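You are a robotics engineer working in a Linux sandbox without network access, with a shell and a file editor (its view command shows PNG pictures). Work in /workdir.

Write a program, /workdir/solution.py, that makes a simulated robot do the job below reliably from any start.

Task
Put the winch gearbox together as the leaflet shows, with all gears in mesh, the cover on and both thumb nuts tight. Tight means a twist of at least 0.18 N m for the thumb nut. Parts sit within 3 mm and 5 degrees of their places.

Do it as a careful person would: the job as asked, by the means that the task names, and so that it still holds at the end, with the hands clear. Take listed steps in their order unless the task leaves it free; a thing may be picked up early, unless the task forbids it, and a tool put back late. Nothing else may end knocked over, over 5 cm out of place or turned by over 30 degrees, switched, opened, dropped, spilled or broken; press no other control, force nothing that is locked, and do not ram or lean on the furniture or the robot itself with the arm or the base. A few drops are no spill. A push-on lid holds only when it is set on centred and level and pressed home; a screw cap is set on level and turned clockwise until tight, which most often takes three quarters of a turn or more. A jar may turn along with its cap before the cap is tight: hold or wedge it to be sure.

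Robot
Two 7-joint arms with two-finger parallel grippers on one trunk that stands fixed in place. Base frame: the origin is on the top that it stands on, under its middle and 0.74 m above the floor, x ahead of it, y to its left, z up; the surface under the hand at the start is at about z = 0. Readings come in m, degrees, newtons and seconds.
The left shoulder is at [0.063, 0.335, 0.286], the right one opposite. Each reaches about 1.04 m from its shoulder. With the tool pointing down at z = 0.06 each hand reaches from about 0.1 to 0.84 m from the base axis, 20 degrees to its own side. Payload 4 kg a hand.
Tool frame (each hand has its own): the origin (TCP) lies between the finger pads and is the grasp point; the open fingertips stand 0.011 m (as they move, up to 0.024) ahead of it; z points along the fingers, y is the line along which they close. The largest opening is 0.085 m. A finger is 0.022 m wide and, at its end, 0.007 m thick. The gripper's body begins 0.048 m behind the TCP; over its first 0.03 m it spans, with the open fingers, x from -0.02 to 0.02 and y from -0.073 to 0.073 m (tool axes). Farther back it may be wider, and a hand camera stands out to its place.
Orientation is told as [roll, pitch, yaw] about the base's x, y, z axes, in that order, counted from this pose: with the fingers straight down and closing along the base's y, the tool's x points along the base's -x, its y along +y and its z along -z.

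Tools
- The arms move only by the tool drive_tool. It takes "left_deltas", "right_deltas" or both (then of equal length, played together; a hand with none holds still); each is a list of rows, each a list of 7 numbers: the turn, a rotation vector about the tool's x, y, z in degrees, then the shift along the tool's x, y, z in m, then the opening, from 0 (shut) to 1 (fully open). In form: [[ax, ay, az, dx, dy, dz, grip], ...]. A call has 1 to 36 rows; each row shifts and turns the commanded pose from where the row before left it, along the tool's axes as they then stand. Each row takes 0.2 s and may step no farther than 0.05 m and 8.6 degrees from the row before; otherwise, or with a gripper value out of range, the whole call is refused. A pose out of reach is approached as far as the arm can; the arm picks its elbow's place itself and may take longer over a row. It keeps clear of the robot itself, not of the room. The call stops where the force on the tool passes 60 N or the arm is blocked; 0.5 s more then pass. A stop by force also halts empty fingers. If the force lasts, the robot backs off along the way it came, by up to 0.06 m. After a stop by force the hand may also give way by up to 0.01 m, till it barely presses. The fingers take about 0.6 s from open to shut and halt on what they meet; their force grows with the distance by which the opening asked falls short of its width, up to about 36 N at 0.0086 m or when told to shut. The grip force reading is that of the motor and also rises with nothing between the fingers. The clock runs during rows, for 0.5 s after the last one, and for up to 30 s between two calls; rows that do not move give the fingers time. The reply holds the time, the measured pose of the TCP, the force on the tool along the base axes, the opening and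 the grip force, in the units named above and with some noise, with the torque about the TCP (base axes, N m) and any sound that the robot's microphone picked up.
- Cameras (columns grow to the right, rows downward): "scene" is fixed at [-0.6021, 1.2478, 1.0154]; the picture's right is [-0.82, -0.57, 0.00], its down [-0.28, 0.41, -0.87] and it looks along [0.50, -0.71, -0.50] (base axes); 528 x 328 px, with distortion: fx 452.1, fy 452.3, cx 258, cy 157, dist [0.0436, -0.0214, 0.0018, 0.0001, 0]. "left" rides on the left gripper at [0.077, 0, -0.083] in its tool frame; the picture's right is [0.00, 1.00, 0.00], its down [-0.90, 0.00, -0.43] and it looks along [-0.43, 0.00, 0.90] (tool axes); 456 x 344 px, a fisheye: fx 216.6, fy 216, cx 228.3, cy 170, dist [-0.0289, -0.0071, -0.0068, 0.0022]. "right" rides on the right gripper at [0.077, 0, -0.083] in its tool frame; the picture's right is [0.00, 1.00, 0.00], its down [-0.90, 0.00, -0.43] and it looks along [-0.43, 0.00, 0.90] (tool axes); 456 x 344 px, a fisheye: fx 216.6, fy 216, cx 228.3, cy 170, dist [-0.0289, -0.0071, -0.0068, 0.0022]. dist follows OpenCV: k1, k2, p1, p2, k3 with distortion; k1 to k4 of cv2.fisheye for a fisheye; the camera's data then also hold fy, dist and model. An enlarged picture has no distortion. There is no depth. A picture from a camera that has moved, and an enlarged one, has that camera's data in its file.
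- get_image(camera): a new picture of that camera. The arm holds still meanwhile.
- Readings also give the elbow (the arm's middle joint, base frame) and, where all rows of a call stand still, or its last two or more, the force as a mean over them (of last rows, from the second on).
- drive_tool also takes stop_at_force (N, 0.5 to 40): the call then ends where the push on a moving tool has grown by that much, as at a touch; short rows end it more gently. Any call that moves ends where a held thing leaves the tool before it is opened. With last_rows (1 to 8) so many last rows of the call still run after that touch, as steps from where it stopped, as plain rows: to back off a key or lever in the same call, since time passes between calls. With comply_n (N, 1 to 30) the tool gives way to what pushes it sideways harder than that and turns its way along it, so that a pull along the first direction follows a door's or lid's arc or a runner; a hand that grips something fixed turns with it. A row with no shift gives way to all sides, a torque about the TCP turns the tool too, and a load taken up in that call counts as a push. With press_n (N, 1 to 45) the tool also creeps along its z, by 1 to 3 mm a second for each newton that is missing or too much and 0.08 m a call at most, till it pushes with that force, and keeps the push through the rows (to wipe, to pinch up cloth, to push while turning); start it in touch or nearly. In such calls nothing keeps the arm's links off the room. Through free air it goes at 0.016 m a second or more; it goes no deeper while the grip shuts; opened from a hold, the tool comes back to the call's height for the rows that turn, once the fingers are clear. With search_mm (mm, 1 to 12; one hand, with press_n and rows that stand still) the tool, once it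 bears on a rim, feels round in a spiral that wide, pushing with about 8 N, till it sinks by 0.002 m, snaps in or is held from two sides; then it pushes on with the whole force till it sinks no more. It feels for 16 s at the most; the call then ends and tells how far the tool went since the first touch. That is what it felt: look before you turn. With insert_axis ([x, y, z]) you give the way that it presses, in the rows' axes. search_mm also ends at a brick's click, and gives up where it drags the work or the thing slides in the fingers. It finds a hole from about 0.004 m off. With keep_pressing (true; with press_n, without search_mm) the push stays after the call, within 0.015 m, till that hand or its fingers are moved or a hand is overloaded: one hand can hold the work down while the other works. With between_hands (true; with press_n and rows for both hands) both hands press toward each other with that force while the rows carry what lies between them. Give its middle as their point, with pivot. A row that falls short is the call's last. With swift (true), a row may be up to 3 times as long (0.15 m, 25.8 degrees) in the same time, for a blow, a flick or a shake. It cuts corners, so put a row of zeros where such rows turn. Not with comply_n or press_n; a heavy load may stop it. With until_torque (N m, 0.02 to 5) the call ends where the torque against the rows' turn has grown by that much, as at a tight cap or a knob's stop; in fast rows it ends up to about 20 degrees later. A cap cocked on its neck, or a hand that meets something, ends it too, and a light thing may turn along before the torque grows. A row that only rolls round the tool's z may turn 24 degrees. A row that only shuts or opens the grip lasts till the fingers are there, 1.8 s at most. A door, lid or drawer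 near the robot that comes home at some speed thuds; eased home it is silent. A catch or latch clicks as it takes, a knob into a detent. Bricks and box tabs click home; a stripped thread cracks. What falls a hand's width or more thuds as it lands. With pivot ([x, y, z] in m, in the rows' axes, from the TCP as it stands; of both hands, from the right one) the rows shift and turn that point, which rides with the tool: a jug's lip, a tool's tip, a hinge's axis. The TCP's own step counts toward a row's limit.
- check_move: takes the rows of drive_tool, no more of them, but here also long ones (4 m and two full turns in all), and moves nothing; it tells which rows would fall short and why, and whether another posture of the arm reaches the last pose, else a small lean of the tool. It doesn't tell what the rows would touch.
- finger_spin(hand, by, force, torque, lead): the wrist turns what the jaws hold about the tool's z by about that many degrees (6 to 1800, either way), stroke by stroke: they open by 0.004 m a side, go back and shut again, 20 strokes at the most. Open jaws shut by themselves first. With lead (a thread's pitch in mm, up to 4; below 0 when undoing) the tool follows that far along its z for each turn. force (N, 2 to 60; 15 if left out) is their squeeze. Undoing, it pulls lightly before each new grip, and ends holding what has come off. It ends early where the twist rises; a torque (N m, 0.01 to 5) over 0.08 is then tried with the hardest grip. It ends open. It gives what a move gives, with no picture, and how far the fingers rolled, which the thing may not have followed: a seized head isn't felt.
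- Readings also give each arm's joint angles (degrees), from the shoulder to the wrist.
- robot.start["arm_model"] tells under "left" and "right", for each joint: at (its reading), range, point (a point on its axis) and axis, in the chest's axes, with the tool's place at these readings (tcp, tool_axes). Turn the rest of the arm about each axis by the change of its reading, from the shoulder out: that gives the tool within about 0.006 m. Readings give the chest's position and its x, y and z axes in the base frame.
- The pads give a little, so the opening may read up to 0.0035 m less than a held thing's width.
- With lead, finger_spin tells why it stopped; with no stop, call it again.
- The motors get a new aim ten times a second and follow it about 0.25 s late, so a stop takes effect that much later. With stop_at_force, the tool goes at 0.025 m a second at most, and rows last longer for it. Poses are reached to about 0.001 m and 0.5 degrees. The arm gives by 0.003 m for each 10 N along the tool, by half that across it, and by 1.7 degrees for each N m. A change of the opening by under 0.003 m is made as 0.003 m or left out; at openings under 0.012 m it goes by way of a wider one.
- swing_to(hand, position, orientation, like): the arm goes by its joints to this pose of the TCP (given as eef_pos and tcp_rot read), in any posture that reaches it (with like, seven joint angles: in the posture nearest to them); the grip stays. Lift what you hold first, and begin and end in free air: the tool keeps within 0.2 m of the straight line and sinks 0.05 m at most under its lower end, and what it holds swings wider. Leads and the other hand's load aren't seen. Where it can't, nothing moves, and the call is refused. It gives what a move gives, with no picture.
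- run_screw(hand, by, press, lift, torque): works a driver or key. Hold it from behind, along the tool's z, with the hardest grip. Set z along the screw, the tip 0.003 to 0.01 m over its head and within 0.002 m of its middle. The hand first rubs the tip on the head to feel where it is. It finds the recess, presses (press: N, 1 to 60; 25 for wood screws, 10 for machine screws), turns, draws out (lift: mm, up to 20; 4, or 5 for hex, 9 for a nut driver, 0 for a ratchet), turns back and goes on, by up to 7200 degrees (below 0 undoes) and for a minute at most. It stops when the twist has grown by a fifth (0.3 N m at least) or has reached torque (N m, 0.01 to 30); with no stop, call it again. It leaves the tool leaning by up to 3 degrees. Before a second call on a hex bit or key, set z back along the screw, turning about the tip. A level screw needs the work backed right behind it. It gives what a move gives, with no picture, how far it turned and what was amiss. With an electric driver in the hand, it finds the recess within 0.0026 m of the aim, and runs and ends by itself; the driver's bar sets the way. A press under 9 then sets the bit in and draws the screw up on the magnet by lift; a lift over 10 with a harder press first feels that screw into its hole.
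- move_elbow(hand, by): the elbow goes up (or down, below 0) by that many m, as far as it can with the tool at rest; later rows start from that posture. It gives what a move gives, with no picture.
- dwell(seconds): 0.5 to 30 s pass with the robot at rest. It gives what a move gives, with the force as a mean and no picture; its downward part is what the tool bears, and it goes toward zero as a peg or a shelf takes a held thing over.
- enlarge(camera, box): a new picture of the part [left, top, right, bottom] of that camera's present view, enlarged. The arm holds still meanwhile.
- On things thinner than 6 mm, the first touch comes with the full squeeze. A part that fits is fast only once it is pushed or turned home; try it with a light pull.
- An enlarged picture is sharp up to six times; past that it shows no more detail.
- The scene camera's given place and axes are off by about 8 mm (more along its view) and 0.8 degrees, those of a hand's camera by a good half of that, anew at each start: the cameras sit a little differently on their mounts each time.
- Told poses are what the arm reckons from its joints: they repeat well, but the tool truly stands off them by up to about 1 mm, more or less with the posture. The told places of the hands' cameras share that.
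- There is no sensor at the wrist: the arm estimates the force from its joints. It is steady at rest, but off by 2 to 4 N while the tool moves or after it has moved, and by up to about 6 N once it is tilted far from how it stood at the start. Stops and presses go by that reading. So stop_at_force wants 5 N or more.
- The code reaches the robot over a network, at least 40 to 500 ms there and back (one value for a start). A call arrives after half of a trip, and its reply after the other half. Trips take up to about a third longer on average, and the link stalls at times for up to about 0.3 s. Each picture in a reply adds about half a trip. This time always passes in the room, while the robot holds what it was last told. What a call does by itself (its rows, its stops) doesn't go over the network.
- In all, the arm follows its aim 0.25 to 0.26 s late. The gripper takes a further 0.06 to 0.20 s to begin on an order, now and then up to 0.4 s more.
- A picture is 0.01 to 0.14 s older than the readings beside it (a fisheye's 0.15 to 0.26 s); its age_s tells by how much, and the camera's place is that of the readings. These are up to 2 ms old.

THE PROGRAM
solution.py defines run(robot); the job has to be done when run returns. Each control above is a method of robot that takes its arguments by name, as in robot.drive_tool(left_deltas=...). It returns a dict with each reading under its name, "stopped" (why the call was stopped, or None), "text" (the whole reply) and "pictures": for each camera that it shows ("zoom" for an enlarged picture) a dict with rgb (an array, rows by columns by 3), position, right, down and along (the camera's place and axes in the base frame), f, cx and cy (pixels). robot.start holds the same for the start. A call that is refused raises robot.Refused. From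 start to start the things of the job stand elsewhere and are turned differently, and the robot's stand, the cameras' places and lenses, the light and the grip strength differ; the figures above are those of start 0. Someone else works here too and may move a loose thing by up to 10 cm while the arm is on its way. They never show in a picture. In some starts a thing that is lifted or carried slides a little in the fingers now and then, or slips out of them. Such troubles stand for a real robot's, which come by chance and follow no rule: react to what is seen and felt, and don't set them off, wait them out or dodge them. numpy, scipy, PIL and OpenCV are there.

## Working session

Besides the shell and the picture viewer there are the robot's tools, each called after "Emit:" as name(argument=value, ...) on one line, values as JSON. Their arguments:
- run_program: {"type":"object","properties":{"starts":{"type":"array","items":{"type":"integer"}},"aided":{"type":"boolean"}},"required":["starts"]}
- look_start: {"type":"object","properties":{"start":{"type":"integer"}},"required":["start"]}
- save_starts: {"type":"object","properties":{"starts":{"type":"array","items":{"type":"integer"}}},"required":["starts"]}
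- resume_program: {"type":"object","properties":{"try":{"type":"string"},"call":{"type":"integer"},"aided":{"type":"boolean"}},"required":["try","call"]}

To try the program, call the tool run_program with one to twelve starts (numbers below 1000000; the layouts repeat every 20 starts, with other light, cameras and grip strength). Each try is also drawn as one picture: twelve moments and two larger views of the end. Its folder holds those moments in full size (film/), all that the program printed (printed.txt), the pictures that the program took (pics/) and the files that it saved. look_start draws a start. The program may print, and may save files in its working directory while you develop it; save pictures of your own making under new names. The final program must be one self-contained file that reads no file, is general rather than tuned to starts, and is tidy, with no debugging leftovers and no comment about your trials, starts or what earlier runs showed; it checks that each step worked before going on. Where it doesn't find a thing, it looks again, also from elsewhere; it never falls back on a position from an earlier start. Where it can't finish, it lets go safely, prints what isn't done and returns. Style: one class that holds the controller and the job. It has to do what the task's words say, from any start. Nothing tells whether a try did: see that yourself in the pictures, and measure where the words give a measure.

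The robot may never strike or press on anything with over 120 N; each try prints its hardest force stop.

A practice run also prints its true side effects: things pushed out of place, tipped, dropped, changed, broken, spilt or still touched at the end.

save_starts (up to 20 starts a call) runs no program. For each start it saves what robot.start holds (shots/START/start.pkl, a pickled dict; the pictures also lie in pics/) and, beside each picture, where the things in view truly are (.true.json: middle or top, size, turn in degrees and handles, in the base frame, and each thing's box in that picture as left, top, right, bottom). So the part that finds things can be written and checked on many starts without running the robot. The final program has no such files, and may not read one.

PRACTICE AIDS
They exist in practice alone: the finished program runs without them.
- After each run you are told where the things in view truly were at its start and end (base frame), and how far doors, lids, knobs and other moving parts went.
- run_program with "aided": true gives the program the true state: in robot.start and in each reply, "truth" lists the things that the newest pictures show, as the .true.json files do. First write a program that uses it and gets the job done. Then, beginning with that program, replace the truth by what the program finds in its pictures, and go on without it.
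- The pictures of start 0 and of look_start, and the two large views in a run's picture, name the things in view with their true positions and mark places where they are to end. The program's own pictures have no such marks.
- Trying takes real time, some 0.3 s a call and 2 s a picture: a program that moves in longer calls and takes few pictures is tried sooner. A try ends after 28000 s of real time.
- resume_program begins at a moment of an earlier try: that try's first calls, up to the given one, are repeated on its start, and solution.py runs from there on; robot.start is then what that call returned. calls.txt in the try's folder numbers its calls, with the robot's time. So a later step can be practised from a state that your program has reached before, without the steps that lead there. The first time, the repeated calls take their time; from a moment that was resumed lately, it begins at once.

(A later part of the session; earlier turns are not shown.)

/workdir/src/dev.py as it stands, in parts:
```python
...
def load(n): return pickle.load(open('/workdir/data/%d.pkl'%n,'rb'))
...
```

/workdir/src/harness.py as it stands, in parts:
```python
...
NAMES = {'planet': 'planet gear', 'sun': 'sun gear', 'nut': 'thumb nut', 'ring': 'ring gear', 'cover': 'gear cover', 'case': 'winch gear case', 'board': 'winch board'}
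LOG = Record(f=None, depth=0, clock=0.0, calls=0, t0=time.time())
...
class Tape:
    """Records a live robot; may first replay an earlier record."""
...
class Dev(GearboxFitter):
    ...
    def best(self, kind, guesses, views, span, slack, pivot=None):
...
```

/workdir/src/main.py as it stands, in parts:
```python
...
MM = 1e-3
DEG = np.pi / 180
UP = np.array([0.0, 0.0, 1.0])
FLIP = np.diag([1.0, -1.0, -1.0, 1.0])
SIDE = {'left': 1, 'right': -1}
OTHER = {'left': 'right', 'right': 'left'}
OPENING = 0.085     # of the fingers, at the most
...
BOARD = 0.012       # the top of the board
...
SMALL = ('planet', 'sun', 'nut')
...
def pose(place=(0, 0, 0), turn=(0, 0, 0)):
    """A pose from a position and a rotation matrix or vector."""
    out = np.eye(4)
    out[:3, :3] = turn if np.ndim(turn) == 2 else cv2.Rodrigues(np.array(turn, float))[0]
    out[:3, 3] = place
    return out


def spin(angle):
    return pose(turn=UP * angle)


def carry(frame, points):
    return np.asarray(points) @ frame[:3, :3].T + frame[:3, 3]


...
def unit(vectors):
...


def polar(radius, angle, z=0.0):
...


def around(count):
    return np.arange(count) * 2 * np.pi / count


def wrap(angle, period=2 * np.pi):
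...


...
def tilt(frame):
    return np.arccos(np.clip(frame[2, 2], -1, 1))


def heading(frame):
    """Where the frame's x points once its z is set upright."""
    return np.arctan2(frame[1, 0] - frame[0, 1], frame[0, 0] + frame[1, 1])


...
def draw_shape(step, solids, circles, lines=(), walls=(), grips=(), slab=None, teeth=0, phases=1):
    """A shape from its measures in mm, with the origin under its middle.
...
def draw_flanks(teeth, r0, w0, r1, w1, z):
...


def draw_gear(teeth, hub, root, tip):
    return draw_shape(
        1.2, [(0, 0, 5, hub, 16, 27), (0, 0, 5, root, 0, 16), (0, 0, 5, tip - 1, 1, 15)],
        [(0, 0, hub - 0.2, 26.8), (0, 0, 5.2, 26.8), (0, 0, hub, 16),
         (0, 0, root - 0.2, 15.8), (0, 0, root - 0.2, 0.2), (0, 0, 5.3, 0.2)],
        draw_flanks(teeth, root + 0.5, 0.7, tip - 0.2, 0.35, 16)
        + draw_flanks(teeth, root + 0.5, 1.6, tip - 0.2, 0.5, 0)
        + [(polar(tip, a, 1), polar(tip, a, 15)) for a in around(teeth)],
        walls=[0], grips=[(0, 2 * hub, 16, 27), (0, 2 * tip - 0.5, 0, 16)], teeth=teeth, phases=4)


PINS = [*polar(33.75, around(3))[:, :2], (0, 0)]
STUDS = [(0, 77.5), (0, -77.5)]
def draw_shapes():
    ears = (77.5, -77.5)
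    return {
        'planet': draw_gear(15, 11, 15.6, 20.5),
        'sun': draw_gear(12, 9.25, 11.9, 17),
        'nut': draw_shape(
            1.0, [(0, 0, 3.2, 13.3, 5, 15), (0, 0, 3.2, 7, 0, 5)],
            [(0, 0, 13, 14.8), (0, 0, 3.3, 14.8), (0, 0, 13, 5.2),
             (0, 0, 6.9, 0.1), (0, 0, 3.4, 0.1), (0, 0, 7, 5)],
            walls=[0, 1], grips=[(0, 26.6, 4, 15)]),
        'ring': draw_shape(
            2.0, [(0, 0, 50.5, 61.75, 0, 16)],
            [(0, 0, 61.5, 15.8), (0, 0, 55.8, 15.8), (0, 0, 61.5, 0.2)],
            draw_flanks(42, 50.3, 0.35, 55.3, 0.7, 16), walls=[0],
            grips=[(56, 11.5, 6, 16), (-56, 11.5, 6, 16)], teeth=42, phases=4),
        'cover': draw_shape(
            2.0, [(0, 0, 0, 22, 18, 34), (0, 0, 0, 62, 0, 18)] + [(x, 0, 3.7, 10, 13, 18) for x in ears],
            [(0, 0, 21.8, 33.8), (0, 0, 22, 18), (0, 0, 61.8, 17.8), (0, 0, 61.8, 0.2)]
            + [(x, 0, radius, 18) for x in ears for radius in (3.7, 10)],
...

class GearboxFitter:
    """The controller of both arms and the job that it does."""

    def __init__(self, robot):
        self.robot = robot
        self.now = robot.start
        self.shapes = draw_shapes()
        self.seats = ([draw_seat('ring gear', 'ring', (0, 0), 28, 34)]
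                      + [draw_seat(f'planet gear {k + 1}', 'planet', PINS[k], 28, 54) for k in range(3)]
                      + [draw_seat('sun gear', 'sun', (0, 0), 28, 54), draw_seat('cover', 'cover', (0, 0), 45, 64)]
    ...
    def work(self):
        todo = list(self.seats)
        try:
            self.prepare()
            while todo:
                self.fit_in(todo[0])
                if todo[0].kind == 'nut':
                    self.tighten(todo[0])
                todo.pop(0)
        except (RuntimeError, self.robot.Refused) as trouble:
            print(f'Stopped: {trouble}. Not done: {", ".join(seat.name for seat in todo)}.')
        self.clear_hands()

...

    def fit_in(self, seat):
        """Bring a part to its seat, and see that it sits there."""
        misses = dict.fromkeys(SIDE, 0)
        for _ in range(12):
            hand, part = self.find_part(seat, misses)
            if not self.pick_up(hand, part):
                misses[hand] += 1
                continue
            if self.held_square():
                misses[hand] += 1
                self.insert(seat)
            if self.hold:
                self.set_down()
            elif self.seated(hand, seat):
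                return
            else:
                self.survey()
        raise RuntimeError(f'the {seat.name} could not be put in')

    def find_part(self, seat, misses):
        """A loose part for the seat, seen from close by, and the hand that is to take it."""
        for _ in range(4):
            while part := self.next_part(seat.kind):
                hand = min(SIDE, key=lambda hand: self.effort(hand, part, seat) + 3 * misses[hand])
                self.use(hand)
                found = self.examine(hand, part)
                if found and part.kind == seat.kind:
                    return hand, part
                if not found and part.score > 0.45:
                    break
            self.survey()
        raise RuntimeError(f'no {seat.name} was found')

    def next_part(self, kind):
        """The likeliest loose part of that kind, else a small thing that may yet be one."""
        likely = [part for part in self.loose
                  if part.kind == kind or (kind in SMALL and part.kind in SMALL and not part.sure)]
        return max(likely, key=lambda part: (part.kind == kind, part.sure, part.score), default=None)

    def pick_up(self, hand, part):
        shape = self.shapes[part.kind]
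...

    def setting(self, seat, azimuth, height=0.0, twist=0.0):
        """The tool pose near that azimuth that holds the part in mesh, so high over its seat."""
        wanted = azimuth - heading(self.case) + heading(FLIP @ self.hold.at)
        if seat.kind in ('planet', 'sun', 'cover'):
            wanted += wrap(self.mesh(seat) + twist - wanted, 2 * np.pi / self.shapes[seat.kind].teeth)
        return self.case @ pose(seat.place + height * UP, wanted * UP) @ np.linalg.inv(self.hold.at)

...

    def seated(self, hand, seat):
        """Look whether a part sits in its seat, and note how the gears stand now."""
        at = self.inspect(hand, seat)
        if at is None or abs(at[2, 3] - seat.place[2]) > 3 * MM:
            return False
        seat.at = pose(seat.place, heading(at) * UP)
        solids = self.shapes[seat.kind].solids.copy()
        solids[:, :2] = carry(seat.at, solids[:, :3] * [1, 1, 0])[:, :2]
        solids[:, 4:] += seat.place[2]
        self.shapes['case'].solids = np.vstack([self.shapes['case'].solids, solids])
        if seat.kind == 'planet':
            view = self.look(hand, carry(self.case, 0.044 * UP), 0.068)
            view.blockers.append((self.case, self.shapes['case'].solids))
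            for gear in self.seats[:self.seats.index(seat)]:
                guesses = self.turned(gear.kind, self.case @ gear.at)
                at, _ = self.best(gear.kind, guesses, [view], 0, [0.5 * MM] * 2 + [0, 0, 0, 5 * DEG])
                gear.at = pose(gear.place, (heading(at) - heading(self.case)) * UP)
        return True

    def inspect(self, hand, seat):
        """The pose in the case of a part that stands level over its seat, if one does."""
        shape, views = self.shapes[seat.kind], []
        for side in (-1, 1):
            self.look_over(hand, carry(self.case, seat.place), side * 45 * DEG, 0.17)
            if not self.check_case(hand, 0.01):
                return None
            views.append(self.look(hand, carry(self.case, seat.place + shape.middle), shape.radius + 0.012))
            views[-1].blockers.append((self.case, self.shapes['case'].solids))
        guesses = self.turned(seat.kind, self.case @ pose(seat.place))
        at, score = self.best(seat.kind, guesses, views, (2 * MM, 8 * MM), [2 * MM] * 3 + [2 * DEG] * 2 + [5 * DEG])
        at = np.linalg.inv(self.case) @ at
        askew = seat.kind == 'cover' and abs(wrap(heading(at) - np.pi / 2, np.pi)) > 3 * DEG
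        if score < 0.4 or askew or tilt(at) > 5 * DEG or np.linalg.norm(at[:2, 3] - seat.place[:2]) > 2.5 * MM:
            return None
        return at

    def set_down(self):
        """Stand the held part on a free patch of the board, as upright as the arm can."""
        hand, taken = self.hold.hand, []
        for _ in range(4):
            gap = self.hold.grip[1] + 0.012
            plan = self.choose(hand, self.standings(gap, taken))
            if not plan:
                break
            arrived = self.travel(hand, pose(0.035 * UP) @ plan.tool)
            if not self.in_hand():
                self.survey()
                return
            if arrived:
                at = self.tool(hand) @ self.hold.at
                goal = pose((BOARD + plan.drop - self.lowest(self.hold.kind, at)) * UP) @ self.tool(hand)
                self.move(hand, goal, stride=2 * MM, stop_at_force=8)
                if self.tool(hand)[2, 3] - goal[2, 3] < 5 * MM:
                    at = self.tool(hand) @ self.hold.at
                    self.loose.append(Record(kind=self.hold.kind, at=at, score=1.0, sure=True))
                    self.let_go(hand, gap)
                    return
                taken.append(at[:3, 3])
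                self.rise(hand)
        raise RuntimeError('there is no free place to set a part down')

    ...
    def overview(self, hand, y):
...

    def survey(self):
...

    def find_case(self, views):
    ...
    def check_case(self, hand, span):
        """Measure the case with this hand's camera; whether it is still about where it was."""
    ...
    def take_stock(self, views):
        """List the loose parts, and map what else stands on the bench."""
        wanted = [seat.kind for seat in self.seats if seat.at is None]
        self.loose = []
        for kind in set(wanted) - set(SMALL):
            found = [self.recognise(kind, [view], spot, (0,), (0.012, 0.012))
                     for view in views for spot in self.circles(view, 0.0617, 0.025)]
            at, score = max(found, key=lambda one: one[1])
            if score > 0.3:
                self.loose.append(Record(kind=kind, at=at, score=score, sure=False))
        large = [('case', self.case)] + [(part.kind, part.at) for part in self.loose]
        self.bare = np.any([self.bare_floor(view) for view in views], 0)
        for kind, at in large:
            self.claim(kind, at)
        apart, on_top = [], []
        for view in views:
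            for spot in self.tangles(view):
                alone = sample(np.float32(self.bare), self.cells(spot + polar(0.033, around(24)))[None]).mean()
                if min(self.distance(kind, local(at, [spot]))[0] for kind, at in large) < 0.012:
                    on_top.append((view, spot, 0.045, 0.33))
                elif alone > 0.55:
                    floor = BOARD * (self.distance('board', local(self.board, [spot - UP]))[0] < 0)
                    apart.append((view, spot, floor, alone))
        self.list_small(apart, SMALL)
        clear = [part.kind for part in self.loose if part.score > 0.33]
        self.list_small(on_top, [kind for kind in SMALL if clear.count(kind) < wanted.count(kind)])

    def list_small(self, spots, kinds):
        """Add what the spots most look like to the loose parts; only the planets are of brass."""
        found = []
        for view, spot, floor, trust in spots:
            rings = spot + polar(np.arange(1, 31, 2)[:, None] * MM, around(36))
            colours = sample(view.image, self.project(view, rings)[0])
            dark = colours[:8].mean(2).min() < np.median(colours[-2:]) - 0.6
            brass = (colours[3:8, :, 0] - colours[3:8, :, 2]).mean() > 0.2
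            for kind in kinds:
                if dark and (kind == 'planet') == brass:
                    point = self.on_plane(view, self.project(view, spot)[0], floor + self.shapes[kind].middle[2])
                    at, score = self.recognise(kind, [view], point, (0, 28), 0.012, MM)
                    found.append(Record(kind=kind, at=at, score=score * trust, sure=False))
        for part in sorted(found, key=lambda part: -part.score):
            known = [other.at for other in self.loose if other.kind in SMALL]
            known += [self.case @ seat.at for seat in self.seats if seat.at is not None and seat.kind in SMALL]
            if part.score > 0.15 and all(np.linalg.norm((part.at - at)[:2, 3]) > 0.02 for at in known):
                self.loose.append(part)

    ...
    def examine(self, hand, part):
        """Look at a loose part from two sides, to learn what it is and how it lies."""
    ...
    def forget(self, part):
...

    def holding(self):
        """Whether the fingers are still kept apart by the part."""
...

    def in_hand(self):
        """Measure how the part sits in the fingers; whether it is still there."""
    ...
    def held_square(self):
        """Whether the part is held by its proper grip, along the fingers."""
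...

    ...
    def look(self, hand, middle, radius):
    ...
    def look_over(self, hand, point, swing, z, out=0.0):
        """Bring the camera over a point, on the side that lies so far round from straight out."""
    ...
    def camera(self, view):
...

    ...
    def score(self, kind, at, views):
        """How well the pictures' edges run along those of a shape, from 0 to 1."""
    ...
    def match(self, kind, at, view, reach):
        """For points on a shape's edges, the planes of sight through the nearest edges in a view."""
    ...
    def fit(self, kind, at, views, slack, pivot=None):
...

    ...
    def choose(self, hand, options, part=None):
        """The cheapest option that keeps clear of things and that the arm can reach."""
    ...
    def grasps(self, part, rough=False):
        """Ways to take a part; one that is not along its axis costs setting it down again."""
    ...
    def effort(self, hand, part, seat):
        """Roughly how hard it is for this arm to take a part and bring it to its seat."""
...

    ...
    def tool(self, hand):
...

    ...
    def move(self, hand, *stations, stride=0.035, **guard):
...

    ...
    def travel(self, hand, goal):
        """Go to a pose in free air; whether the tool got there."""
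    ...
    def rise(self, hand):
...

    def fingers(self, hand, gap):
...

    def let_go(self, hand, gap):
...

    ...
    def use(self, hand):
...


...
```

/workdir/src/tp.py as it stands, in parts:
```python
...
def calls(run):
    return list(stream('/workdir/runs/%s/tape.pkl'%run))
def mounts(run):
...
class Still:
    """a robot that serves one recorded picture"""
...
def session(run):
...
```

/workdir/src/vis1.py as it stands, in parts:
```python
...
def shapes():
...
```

View /workdir/tmp/a.png

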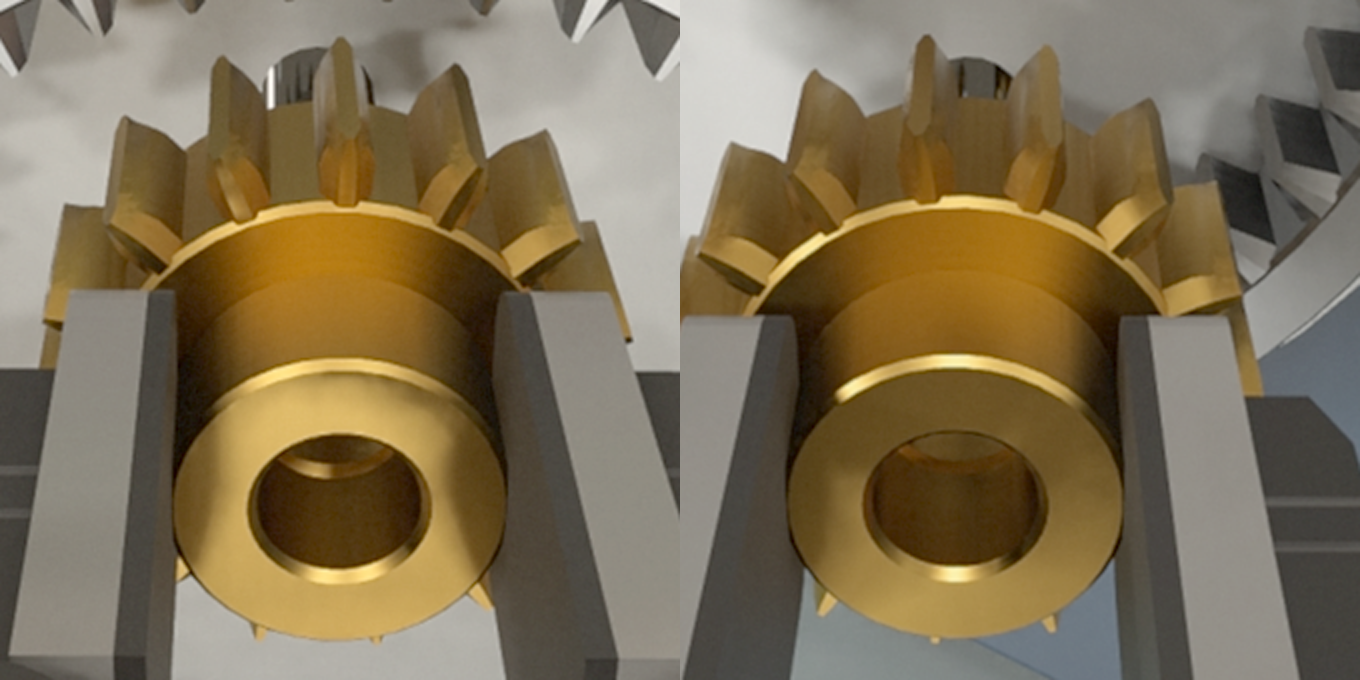

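```bash
cd /workdir/src; cat > u4.py <<'E'
# collect in-hand pictures with the poses the program found
from tp import *
D=[]
for run in ('018_start21','018_start29'):
    e,C,view=session(run); grasp=0; seen=set()
    for l in open('/workdir/runs/%s/log.txt'%run):
        if '> pick_up' in l: grasp+=1; kind=l.split()[5].split('[')[0]
        m=re.match(r'\s*(\d+) .*hold \[(.*?)\] lean \[(.*?)\] h (\S+)',l)
        if m and kind in SMALL:
            n=int(m[1]); v=view(n)
            at=pose(np.array(m[2].split(),float)*MM)@FLIP@pose(turn=np.append(np.array(m[3].split(),float),0)*DEG)@spin(float(m[4])*DEG)
            if sum(1 for d in D if d['g']==(run,grasp))>=7: continue
            v.image=v.image.astype(np.float16)
            D.append(dict(run=run,n=n,g=(run,grasp),kind=kind,at=v.tool@at,view=v,mount=e.mount))
pickle.dump(D,open('/workdir/tmp/inhand.pkl','wb')); print(len(D),[sum(d['kind']==k for d in D) for k in SMALL])
E
python3 u4.py; cat > u5.py <<'E'
from tp import *
D=pickle.load(open('/workdir/tmp/inhand.pkl','rb'))
e=Dev(Still(pickle.load(open('/workdir/shots/0/start.pkl','rb'))))
def gear(teeth,hub,root,tip,c=0.5,bore=5.1,rw=0.45,tw=0.55,ze=1.3,fl=None):
    lines=draw_flanks(teeth,root,rw,tip-0.4,rw,16)+[(polar(tip,a,ze)+polar(s*tw,a+np.pi/2),polar(tip,a,16-ze)+polar(s*tw,a+np.pi/2)) for a in around(teeth) for s in (-1,1)]
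    lines+=draw_flanks(teeth,root+0.3,1.7,tip-0.3,tw,1.3)
    if fl: lines+=draw_flanks(teeth,root+1.5,1.7,tip,tw,fl)
    return draw_shape(1.2,[(0,0,5,hub,16,27),(0,0,5,root,0,16),(0,0,5,tip-1,1,15)],
      [(0,0,hub-c,27),(0,0,hub,27-c),(0,0,bore+c,27),(0,0,bore,27-c),(0,0,hub,16),(0,0,root-c,16),(0,0,root,16-c),(0,0,root,c),(0,0,bore+c,0),(0,0,root-c,0)],lines,walls=[0],grips=[(0,2*hub,16,27),(0,2*tip-.5,0,16)],teeth=teeth,phases=4)
def nut(r=13.0,c=0.5,b=3.2,cb=0.5,ro=13.3):
    return draw_shape(1.0,[(0,0,3.2,ro,5,15),(0,0,3.2,7,0,5)],[(0,0,r-c,15),(0,0,r,15-c),(0,0,b+cb,15),(0,0,b,15-cb),(0,0,r,5+c),(0,0,6.9,.1),(0,0,3.4,.1),(0,0,7,5)],walls=[0,1],grips=[(0,26.6,4,15)])
def test(name,kind,shape,free=True):
    if shape: e.shapes[kind]=shape
    rows=[]
    for d in D:
        if d['kind']!=kind: continue
        v=d['view']; e.mount=d['mount']; e.robot.truth=v.truth; pads=v.tool@pose(.018*UP)
        sl=[4*MM,MM,2*MM,2*DEG*free,5*DEG*free,5*DEG]
        at=d['at']
        t=min([t for t in v.truth if t['name']==NAMES[kind]],key=lambda t:np.linalg.norm(t['centre']-at[:3,3]))
        if not free:
            if t['tilt']>1: continue
            at=pose(carry(at,.02*UP),UP*heading(at))@pose(-.02*UP)
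        at,s=GearboxFitter.best(e,kind,[at],[v],3*MM,sl,pads)
        ray=unit(at[:3,3]-e.camera(v)[:3,3]); err=carry(at,UP*(0.0135 if kind!='nut' else .0075))-t['centre']
        rows.append((hash(d['g']),err@ray/MM,tilt(at)/DEG-t['tilt'],wrap(heading(at)/DEG-t['yaw'],360/max(e.shapes[kind].teeth,1))*(kind!='nut'),s))
    R=np.array(rows); within=np.concatenate([R[R[:,0]==g,1]-R[R[:,0]==g,1].mean() for g in set(R[:,0])])
    print('%-14s %-6s n%d depth %.2f sd %.2f within %.2f | tilt %.1f rms %.1f | yaw rms %.1f | score %.2f min %.2f'%(name,kind,len(R),R[:,1].mean(),R[:,1].std(),within.std(),R[:,2].mean(),np.sqrt((R[:,2]**2).mean()),np.sqrt((R[:,3]**2).mean()),R[:,4].mean(),R[:,4].min()))
if __name__=='__main__':
    for k in SMALL: test('old',k,None); test('old fixed',k,None,False)
    for k,a in (('planet',(15,11,15.6,20.5)),('sun',(12,9.25,11.9,17))):
        test('new',k,gear(*a)); test('new fixed',k,None,False); test('new fl',k,gear(*a,fl=14.5))
    for r in (13,13.25,13.5): test('r%.2f'%r,'nut',nut(r))
E
time python3 u5.py
```

```text
101 [34, 6, 61]
old            planet n34 depth -1.94 sd 0.90 within 0.58 | tilt 0.4 rms 1.8 | yaw rms 1.3 | score 0.52 min 0.39
old fixed      planet n17 depth -2.51 sd 0.70 within 0.41 | tilt -0.5 rms 0.7 | yaw rms 0.9 | score 0.51 min 0.42
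old            sun    n6 depth -2.11 sd 0.57 within 0.57 | tilt -0.3 rms 1.3 | yaw rms 1.6 | score 0.52 min 0.47
old fixed      sun    n5 depth -1.92 sd 0.70 within 0.65 | tilt -0.8 rms 0.9 | yaw rms 2.3 | score 0.51 min 0.48
old            nut    n61 depth -3.75 sd 1.02 within 0.60 | tilt 0.6 rms 1.6 | yaw rms 0.0 | score 0.69 min 0.59
old fixed      nut    n37 depth -3.39 sd 0.81 within 0.45 | tilt -0.0 rms 0.6 | yaw rms 0.0 | score 0.59 min 0.43
new            planet n34 depth -2.37 sd 0.53 within 0.34 | tilt 0.1 rms 0.9 | yaw rms 0.8 | score 0.68 min 0.56
new fixed      planet n17 depth -2.68 sd 0.44 within 0.31 | tilt -0.5 rms 0.7 | yaw rms 0.6 | score 0.67 min 0.56
new fl         planet n34 depth -2.38 sd 0.53 within 0.34 | tilt 0.1 rms 0.9 | yaw rms 0.8 | score 0.65 min 0.55
new            sun    n6 depth -3.15 sd 0.40 within 0.39 | tilt 0.7 rms 1.0 | yaw rms 0.5 | score 0.63 min 0.58
new fixed      sun    n5 depth -3.24 sd 0.45 within 0.45 | tilt -0.8 rms 0.9 | yaw rms 0.9 | score 0.55 min 0.50
new fl         sun    n6 depth -3.17 sd 0.40 within 0.39 | tilt 0.7 rms 1.0 | yaw rms 0.4 | score 0.61 min 0.56
r13.00         nut    n61 depth -5.20 sd 0.75 within 0.37 | tilt 0.2 rms 0.4 | yaw rms 0.0 | score 0.80 min 0.74
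r13.25         nut    n61 depth -3.57 sd 0.64 within 0.35 | tilt 0.1 rms 0.4 | yaw rms 0.0 | score 0.79 min 0.69
r13.50         nut    n61 depth -1.98 sd 0.65 within 0.36 | tilt 0.2 rms 0.6 | yaw rms 0.0 | score 0.77 min 0.67
real	0m17.854s
user	0m17.136s
sys	0m0.656s
```

```bash
cd /workdir/src; cat > u6.py <<'E'
from u5 import *
def ev(kind,shape,sub):
    e.shapes[kind]=shape; S=[]
    for d in sub:
        v=d['view']; e.mount=d['mount']; d['at']=at=e.fit(kind,d['at'],[v],[4*MM,4*MM,4*MM,3*DEG,3*DEG,3*DEG]); S.append(e.score(kind,at,[v]))
    return np.mean(S)
def descend(kind,make,P,steps):
    sub=[d for d in D if d['kind']==kind]; sub=sub[::max(1,len(sub)//12)]
    ev(kind,make(**P),sub); best=ev(kind,make(**P),sub)
    for scale in (2,1,1,.5):
        for k,st in steps.items():
            for sg in (1,-1):
                moved=False
                while True:
                    Q=dict(P); Q[k]=round(P[k]+sg*st*scale,3); s=ev(kind,make(**Q),sub)
                    if s>best+5e-4: best,P,moved=s,Q,True
                    else: break
                if moved: break
    print(kind,P,'%.3f'%best); test('opt',kind,make(**P))
def nut2(r,c,b,cb,ro,low): return draw_shape(1.0,[(0,0,3.2,ro,low,15),(0,0,3.2,7,0,low)],[(0,0,r-c,15),(0,0,r,15-c),(0,0,b+cb,15),(0,0,b,15-cb),(0,0,ro,low+c),(0,0,6.9,.1),(0,0,3.4,.1),(0,0,7,5)],walls=[0,1],grips=[(0,26.6,4,15)])
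st=dict(hub=.1,bore=.1,tip=.1,c=.05,rw=.1,tw=.1,ze=.2)
descend('planet',gear,dict(teeth=15,hub=11,root=15.625,tip=20.5,c=.5,bore=5.1,rw=.45,tw=.55,ze=1.3),st)
descend('sun',gear,dict(teeth=12,hub=9.25,root=11.875,tip=17,c=.5,bore=5.1,rw=.45,tw=.55,ze=1.3),st)
for r in (13,13.5): descend('nut',nut2,dict(r=r,c=.5,b=3.2,cb=.5,ro=r+.3,low=5),dict(c=.05,b=.05,cb=.05,ro=.1,low=.2))
E
time python3 u6.py
```

```text
planet {'teeth': 15, 'hub': 10.75, 'root': 15.625, 'tip': 20.5, 'c': 0.55, 'bore': 5.2, 'rw': 0.45, 'tw': 0.65, 'ze': 2.3} 0.745
opt            planet n34 depth -2.84 sd 0.52 within 0.35 | tilt 0.2 rms 0.5 | yaw rms 0.7 | score 0.74 min 0.64
sun {'teeth': 12, 'hub': 9.15, 'root': 11.875, 'tip': 16.75, 'c': 0.55, 'bore': 5.1, 'rw': 0.45, 'tw': 0.7, 'ze': 2.3} 0.706
opt            sun    n6 depth -4.11 sd 0.38 within 0.37 | tilt 0.8 rms 1.2 | yaw rms 0.5 | score 0.71 min 0.65
nut {'r': 13, 'c': 0.5, 'b': 3.2, 'cb': 0.6, 'ro': 12.9, 'low': 5} 0.828
opt            nut    n61 depth -5.66 sd 0.71 within 0.37 | tilt 0.1 rms 0.4 | yaw rms 0.0 | score 0.82 min 0.75
nut {'r': 13.5, 'c': 0.45, 'b': 3.375, 'cb': 0.65, 'ro': 14.05, 'low': 5.5} 0.878
opt            nut    n61 depth -0.41 sd 0.82 within 0.38 | tilt 0.3 rms 0.8 | yaw rms 0.0 | score 0.86 min 0.63
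real	1m26.016s
user	1m24.759s
sys	0m1.220s
```

```bash
cd /workdir/src; cat > u7.py <<'E'
from u5 import *
def nut2(r,c,b,cb,ro,low,boss=7): return draw_shape(1.0,[(0,0,3.2,ro,low,15),(0,0,3.2,boss,0,low)],[(0,0,r-c,15),(0,0,r,15-c),(0,0,b+cb,15),(0,0,b,15-cb),(0,0,ro,low+c),(0,0,boss-.1,.1),(0,0,3.7,.1),(0,0,boss,5)],walls=[0,1],grips=[(0,26.6,4,15)])
old=draw_shapes()
def G(k,s): 
    a=dict(planet=(15,11,15.95,21),sun=(12,9.4,12.2,17.25))[k]; return gear(a[0],*(s*np.array(a[1:])),c=.55,bore=5.3*s,tw=.68,ze=2.3)
N=lambda s: nut2(13.5*s,.5,3.4*s,.6,14*s,5.5)
for k in ('planet','sun'): test('set',k,G(k,1))
test('set','nut',N(1))
# two-view examine pictures
E2=[]
for run in ('018_start21','018_start29'):
    ee,C,view=session(run); L=open('/workdir/runs/%s/log.txt'%run).read().split('\n')
    for i,l in enumerate(L):
        m=re.match(r'\s*(\d+) .*> pick_up \w+ (planet|sun|nut)\[(.*?) h(\S+) t(\S+)\]',l)
        if m and float(m[5])<1 and C[int(m[1])][0]=='enlarge' and C[int(m[1])-2][0]=='enlarge':
            n=int(m[1]); E2.append((m[2],pose(np.array(m[3].split(),float),UP*float(m[4])*DEG),[view(n-2),view(n)],ee.mount))
for k in SMALL:
    for name,sh in [('old',old[k])]+[(s,N(s) if k=='nut' else G(k,s)) for s in (.96,.98,1,1.02)]:
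        e.shapes[k]=sh; R=[]
        for kind,at,views,mount in E2:
            if kind==k:
                e.mount=mount; f=e.fit(k,at,views,[4*MM]*3+[5*DEG]*3); R.append((e.score(k,f,views),(f[2,3]-at[2,3])/MM,tilt(f)/DEG))
        print(k,name,len(R),np.round(np.mean(R,0),2))
E
time python3 u7.py
```

```text
set            planet n34 depth -0.24 sd 0.50 within 0.34 | tilt 0.2 rms 0.6 | yaw rms 0.7 | score 0.74 min 0.63
set            sun    n6 depth -1.06 sd 0.36 within 0.34 | tilt 0.6 rms 1.0 | yaw rms 0.4 | score 0.70 min 0.63
set            nut    n61 depth -0.85 sd 0.73 within 0.32 | tilt 0.2 rms 0.6 | yaw rms 0.0 | score 0.85 min 0.66
planet old 7 [0.83 0.35 0.97]
planet 0.96 7 [0.71 0.67 0.79]
planet 0.98 7 [0.82 0.47 1.03]
planet 1 7 [0.82 0.24 0.26]
planet 1.02 7 [0.68 0.09 1.08]
sun old 2 [0.77 0.23 0.4 ]
sun 0.96 2 [0.63 0.57 0.44]
sun 0.98 2 [0.75 0.37 1.01]
sun 1 2 [0.77 0.22 0.78]
sun 1.02 2 [0.66 0.31 0.15]
nut old 11 [0.69 0.42 2.02]
nut 0.96 11 [0.6  0.9  4.98]
nut 0.98 11 [0.8  0.23 2.34]
nut 1 11 [0.84 0.08 1.26]
nut 1.02 11 [0.8  0.2  2.32]
real	0m13.123s
user	0m11.291s
sys	0m1.438s
```

```bash
cd /workdir/src; cat > rp.py <<'E'
from tp import *
import cProfile,pstats,resource
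def replay(run):
    LOG.f=open('/workdir/tmp/replay.txt','w')
    e=Dev(Tape(None,None,'/workdir/runs/%s/tape.pkl'%run))
    try: e.work()
    except EndOfTape: pass
    return e
if __name__=='__main__':
    cProfile.run('replay(sys.argv[1])','/workdir/tmp/prof')
    print(LOG.calls,resource.getrusage(resource.RUSAGE_SELF).ru_maxrss/1024)
    st=pstats.Stats('/workdir/tmp/prof').stats
    for k,v in sorted(st.items(),key=lambda kv:-kv[1][3])[:42]:
        if k[2] not in('inner','<listcomp>','<dictcomp>','<genexpr>'): print('%s:%d/%.1f/%.1f'%(k[2][:22],v[0],v[2],v[3]),end='  ')
E
time python3 rp.py 018_start29
```

```text
514 239.328125
<built-in method built:1/0.0/173.6  <module>:1/0.0/173.6  replay:1/0.0/173.6  work:1/0.0/173.5  fit_in:8/0.0/154.4  fit_in:8/0.0/154.4  recognise:123/0.1/88.6  best:279/0.0/81.6  best:279/0.0/81.6  search:364/37.4/80.8  find_part:13/0.0/74.5  examine:13/0.0/72.3  edges:24315/11.5/51.1  pick_up:13/0.1/49.5  fit:921/0.2/42.1  match:6638/5.2/30.6  survey:2/0.0/21.5  take_stock:3/0.0/20.1  take_stock:3/0.0/20.1  prepare:1/0.0/19.1  hidden:30505/9.3/18.5  insert:9/0.0/16.8  choose:25/0.3/15.5  grasps:39/5.2/13.6  list_small:6/0.0/13.5  strain:103852/2.4/12.1  in_hand:42/0.0/12.1  in_hand:42/0.0/12.0  check_case:42/0.0/11.2  adjust:5532/3.4/11.1  find_case:3/0.0/10.3  <method 'reduce' of 'n:305770/9.5/9.5  seated:8/0.0/8.9  polar:53084/1.3/8.2  pose:223992/2.0/8.2  inspect:8/0.0/7.6  sample:27165/0.2/6.2  overviews:3/0.0/6.2  overview:6/0.0/6.1  norm:381919/3.0/6.1  <method 'sum' of 'nump:27199/0.2/6.0  
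real	2m54.218s
user	2m52.801s
sys	0m0.632s
```

```bash
free -m; cat /sys/fs/cgroup/memory.max 2>/dev/null; nproc; cd /workdir/src; cp main.py main_v1.py; python3 - <<'E'
s=open('main.py').read()
def rep(a,b,n=1):
    global s
    assert s.count(a)==n,(s.count(a),a)
    s=s.replace(a,b)
def block(start,end,new):
    global s
    i=s.index(start); j=s.index(end,i)
    s=s[:i]+new+s[j:]

# helpers on stacks
rep("return np.arccos(np.clip(frame[2, 2], -1, 1))","return np.arccos(np.clip(frame[..., 2, 2], -1, 1))")
rep("return np.arctan2(frame[1, 0] - frame[0, 1], frame[0, 0] + frame[1, 1])","return np.arctan2(frame[..., 1, 0] - frame[..., 0, 1], frame[..., 0, 0] + frame[..., 1, 1])")

# shapes
block("def draw_gear(","PINS = [",'''def draw_chamfer(radius, z, inward, down):
    """The two circles of a broken corner."""
    return [(0, 0, radius - inward, z), (0, 0, radius, z - down)]


def draw_gear(teeth, hub, root, tip):
    tips = [polar(tip, a, np.array([2.3, 13.7])) + polar(side * 0.68, a + np.pi / 2)
            for a in around(teeth) for side in (-1, 1)]
    return draw_shape(
        1.2, [(0, 0, 5.2, hub, 16, 27), (0, 0, 5.2, root, 0, 16), (0, 0, 5.2, tip - 1, 1, 15)],
        [*draw_chamfer(hub, 27, 0.55, 0.55), *draw_chamfer(5.3, 27, -0.55, 0.55), (0, 0, hub, 16),
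         *draw_chamfer(root, 16, 0.55, 0.55), *draw_chamfer(root, 0, 0.55, -0.55), (0, 0, 5.85, 0)],
        tips + draw_flanks(teeth, root, 0.45, tip - 0.4, 0.45, 16)
        + draw_flanks(teeth, root + 0.3, 1.7, tip - 0.3, 0.68, 1.3),
        walls=[0], grips=[(0, 2 * hub, 16, 27), (0, 2 * tip - 1, 0, 16)], teeth=teeth, phases=4)


''')
block("        'planet': draw_gear(","        'ring': draw_shape(","""        'planet': draw_gear(15, 11, 15.9, 20.9),
        'sun': draw_gear(12, 9.4, 12.2, 17.25),
        'nut': draw_shape(
            1.0, [(0, 0, 3.3, 14, 5.5, 15), (0, 0, 3.3, 7, 0, 5.5)],
            [*draw_chamfer(13.5, 15, 0.5, 0.5), *draw_chamfer(3.4, 15, -0.6, 0.5), (0, 0, 14, 6),
             (0, 0, 6.9, 0.1), (0, 0, 3.7, 0.1), (0, 0, 7, 5)],
            walls=[0, 1], grips=[(0, 27.2, 4, 15)]),
""")

# the job
block("    def fit_in(self, seat):","    def setting(self, seat",'''    def fit_in(self, seat):
        """Bring a part to its seat, and see that it sits there."""
        misses = dict.fromkeys(SIDE, 0)
        for _ in range(12):
            hand, part = self.find_part(seat, misses)
            if not self.pick_up(hand, part):
                misses[hand] += 1
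                continue
            if self.held_square():
                misses[hand] += 1
                self.insert(seat)
            if self.hold:
                self.set_down()
            elif self.seated(hand, seat):
                return
            else:
                self.survey()
        raise RuntimeError(f'the {seat.name} could not be put in')

    def find_part(self, seat, misses):
        """A loose part for the seat, seen from close by, and the hand that is to take it."""
        for tries in range(4):
            while part := self.next_part(seat.kind):
                hand = min(SIDE, key=lambda hand: self.effort(hand, part, seat) + 2 * misses[hand])
                self.use(hand)
                found = self.examine(hand, part)
                if found and part.kind == seat.kind:
                    return hand, part
                if not found and not tries and part.age:
                    break
            self.survey()
        raise RuntimeError(f'no {seat.name} was found')

    def next_part(self, kind):
        """The likeliest loose part of that kind; what lies on the case has to come off first."""
        likely = [part for part in self.loose
                  if part.kind == kind or ({kind, part.kind} == {'sun', 'nut'} and not part.sure)]
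        return max(likely, default=None, key=lambda part: part.score + part.sure + 2 * part.atop
                   if part.kind == kind else 0.4 * min(part.score, 1.1 - part.score))

    def pick_up(self, hand, part):
        shape = self.shapes[part.kind]
        grasp = self.choose(hand, self.grasps(part), part)
        if not grasp:
            return False
        self.grip[hand] = grasp.gap / OPENING
        if not self.travel(hand, grasp.tool @ pose(-0.045 * UP)):
            return False
        view = self.look(hand, carry(part.at, shape.middle), shape.radius + 0.015)
        at, score = self.best(part.kind, [part.at], [view], 5 * MM, [3 * MM] * 2 + [0.3 * MM, 0, 0, 2 * DEG])
        if score < 0.4:
            self.survey()
            return False
        tool = pose(carry(at, shape.middle) - carry(part.at, shape.middle)) @ grasp.tool
        self.move(hand, tool @ pose(0.7 * MM * UP), stride=4 * MM, stop_at_force=8)
        if np.linalg.norm(self.tool(hand)[:3, 3] - tool[:3, 3]) < 3 * MM:
            self.fingers(hand, 0)
            self.hold = Record(hand=hand, kind=part.kind, grip=grasp.grip, at=np.linalg.inv(self.tool(hand)) @ at)
        if not self.holding():
            self.let_go(hand, grasp.gap)
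            return False
        self.forget(part)
        self.rise(hand)
        if not self.in_hand():
            self.survey()
        return bool(self.hold)

    def insert(self, seat):
        """Lower the held part into its seat and let go; keep hold of it if it will not go in."""
        hand, gap = self.hold.hand, self.hold.grip[1] + 7 * MM
        plan = self.choose(hand, [Record(cost=0, gap=gap, tool=self.setting(seat, azimuth), azimuth=azimuth)
                                  for azimuth in around(36)])
        if not plan or not self.come_over(seat, plan.azimuth):
            return
        twist, nudges = 0.0, 0
        for _ in range(6):
            if not self.line_up(seat, plan.azimuth, twist):
                break
            nudge = pose(polar(MM * (nudges > 1), nudges * 2.4))
            over, goal = (nudge @ self.setting(seat, plan.azimuth, height, twist)
                          for height in (seat.entry + 3 * MM, -1.5 * MM))
            self.move(hand, over, goal, stride=2 * MM, stop_at_force=10)
            short = self.tool(hand)[2, 3] - goal[2, 3] - 1.5 * MM
            if short < max(0.4 * seat.entry, 3.5 * MM) or not self.holding():
                self.let_go(hand, gap)
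                return
            if seat.kind in ('planet', 'sun') and short < 0.02:
                twist += 0.3 * 2 * np.pi / self.shapes[seat.kind].teeth
            else:
                nudges += 1
            self.move(hand, pose((seat.entry + 5 * MM - short) * UP) @ self.tool(hand), stride=5 * MM)
        self.rise(hand)

    def come_over(self, seat, azimuth):
        """Carry the held part over its seat, and look for the case anew if it has been moved."""
        hand = self.hold.hand
        for _ in range(4):
            self.use(hand)
            height = 0.088 - seat.place[2]
            arrived = self.travel(hand, self.setting(seat, azimuth, height))
            if not (self.in_hand() and self.held_square()):
                return False
            if arrived and self.check_case(hand, 0.02):
                goal = self.setting(seat, azimuth, height)
                if np.linalg.norm(goal[:3, 3] - self.tool(hand)[:3, 3]) > 4 * MM:
                    self.move(hand, goal)
                return True
            if arrived:
                self.use(OTHER[hand])
                self.find_case([self.overview(OTHER[hand], self.case[1, 3])])
        self.use(hand)
        return False

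    def line_up(self, seat, azimuth, twist):
        """Hold the part just over its seat, by the pictures of both; whether they still show both."""
        hand = self.hold.hand
        for _ in range(3):
            self.move(hand, self.setting(seat, azimuth, seat.entry + 5 * MM, twist), stride=0.01)
            if not (self.in_hand() and self.held_square() and self.check_case(hand, 5 * MM)):
                return False
            if np.linalg.norm((self.setting(seat, azimuth, 0, twist) - self.tool(hand))[:2, 3]) < 1.5 * MM:
                break
        return True

''')
block("    def seated(self, hand, seat):","        seat.at = pose(seat.place",'''    def seated(self, hand, seat):
        """Look whether a part sits in its seat, and note how the gears stand now."""
        for swings in ([None], [-45 * DEG, 45 * DEG]):
            at = self.inspect(hand, seat, swings)
            if at is not None and at[2, 3] < seat.place[2] + 3 * MM:
                break
        else:
            return False
''')
block("    def inspect(self, hand, seat):","            if not self.check_case(hand, 0.01):",'''    def inspect(self, hand, seat, swings):
        """The pose in the case of a part that stands level over its seat, if one does."""
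        shape, views = self.shapes[seat.kind], []
        for swing in swings:
            if swing is not None:
                self.look_over(hand, carry(self.case, seat.place), swing, 0.17)
''')
rep("""        if score < 0.4 or askew or tilt(at) > 5 * DEG or np.linalg.norm(at[:2, 3] - seat.place[:2]) > 2.5 * MM:
            return None
        return at""","""        aside = np.linalg.norm(at[:2, 3] - seat.place[:2])
        if score < 0.6 - 0.1 * len(views) or askew or tilt(at) > 5 * DEG or aside > 1.25 * MM * len(views):
            return None
        return at""")
rep("self.loose.append(Record(kind=self.hold.kind, at=at, score=1.0, sure=True))","self.loose.append(loose_part(self.hold.kind, at, 1.0, sure=True))")
rep("self.loose.append(Record(kind=kind, at=at, score=score, sure=False))","self.loose.append(loose_part(kind, at, score))")
rep("found.append(Record(kind=kind, at=at, score=score * trust, sure=False))","found.append(loose_part(kind, at, score * trust, atop=floor > BOARD))")
rep('''class GearboxFitter:
''','''def loose_part(kind, at, score, sure=False, atop=False):
    """A part that is yet to be fitted; its age counts the parts fitted since it was seen."""
    return Record(kind=kind, at=at, score=score, sure=sure, atop=atop, age=0)


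class GearboxFitter:
''')
rep("""                todo.pop(0)
""","""                todo.pop(0)
""")
open('main.py','w').write(s)
E
grep -n "def examine" -A 22 main.py | head -5
```

```text
               total        used        free      shared  buff/cache   available
Mem:            3984         319        3542          13         342        3664
Swap:              0           0           0
2
682:    def examine(self, hand, part):
683-        """Look at a loose part from two sides, to learn what it is and how it lies."""
684-        middle, views = carry(part.at, self.shapes[part.kind].middle), []
685-        for side in (-1, 1):
686-            self.look_over(hand, middle, side * 50 * DEG, 0.23, 0.02)
```

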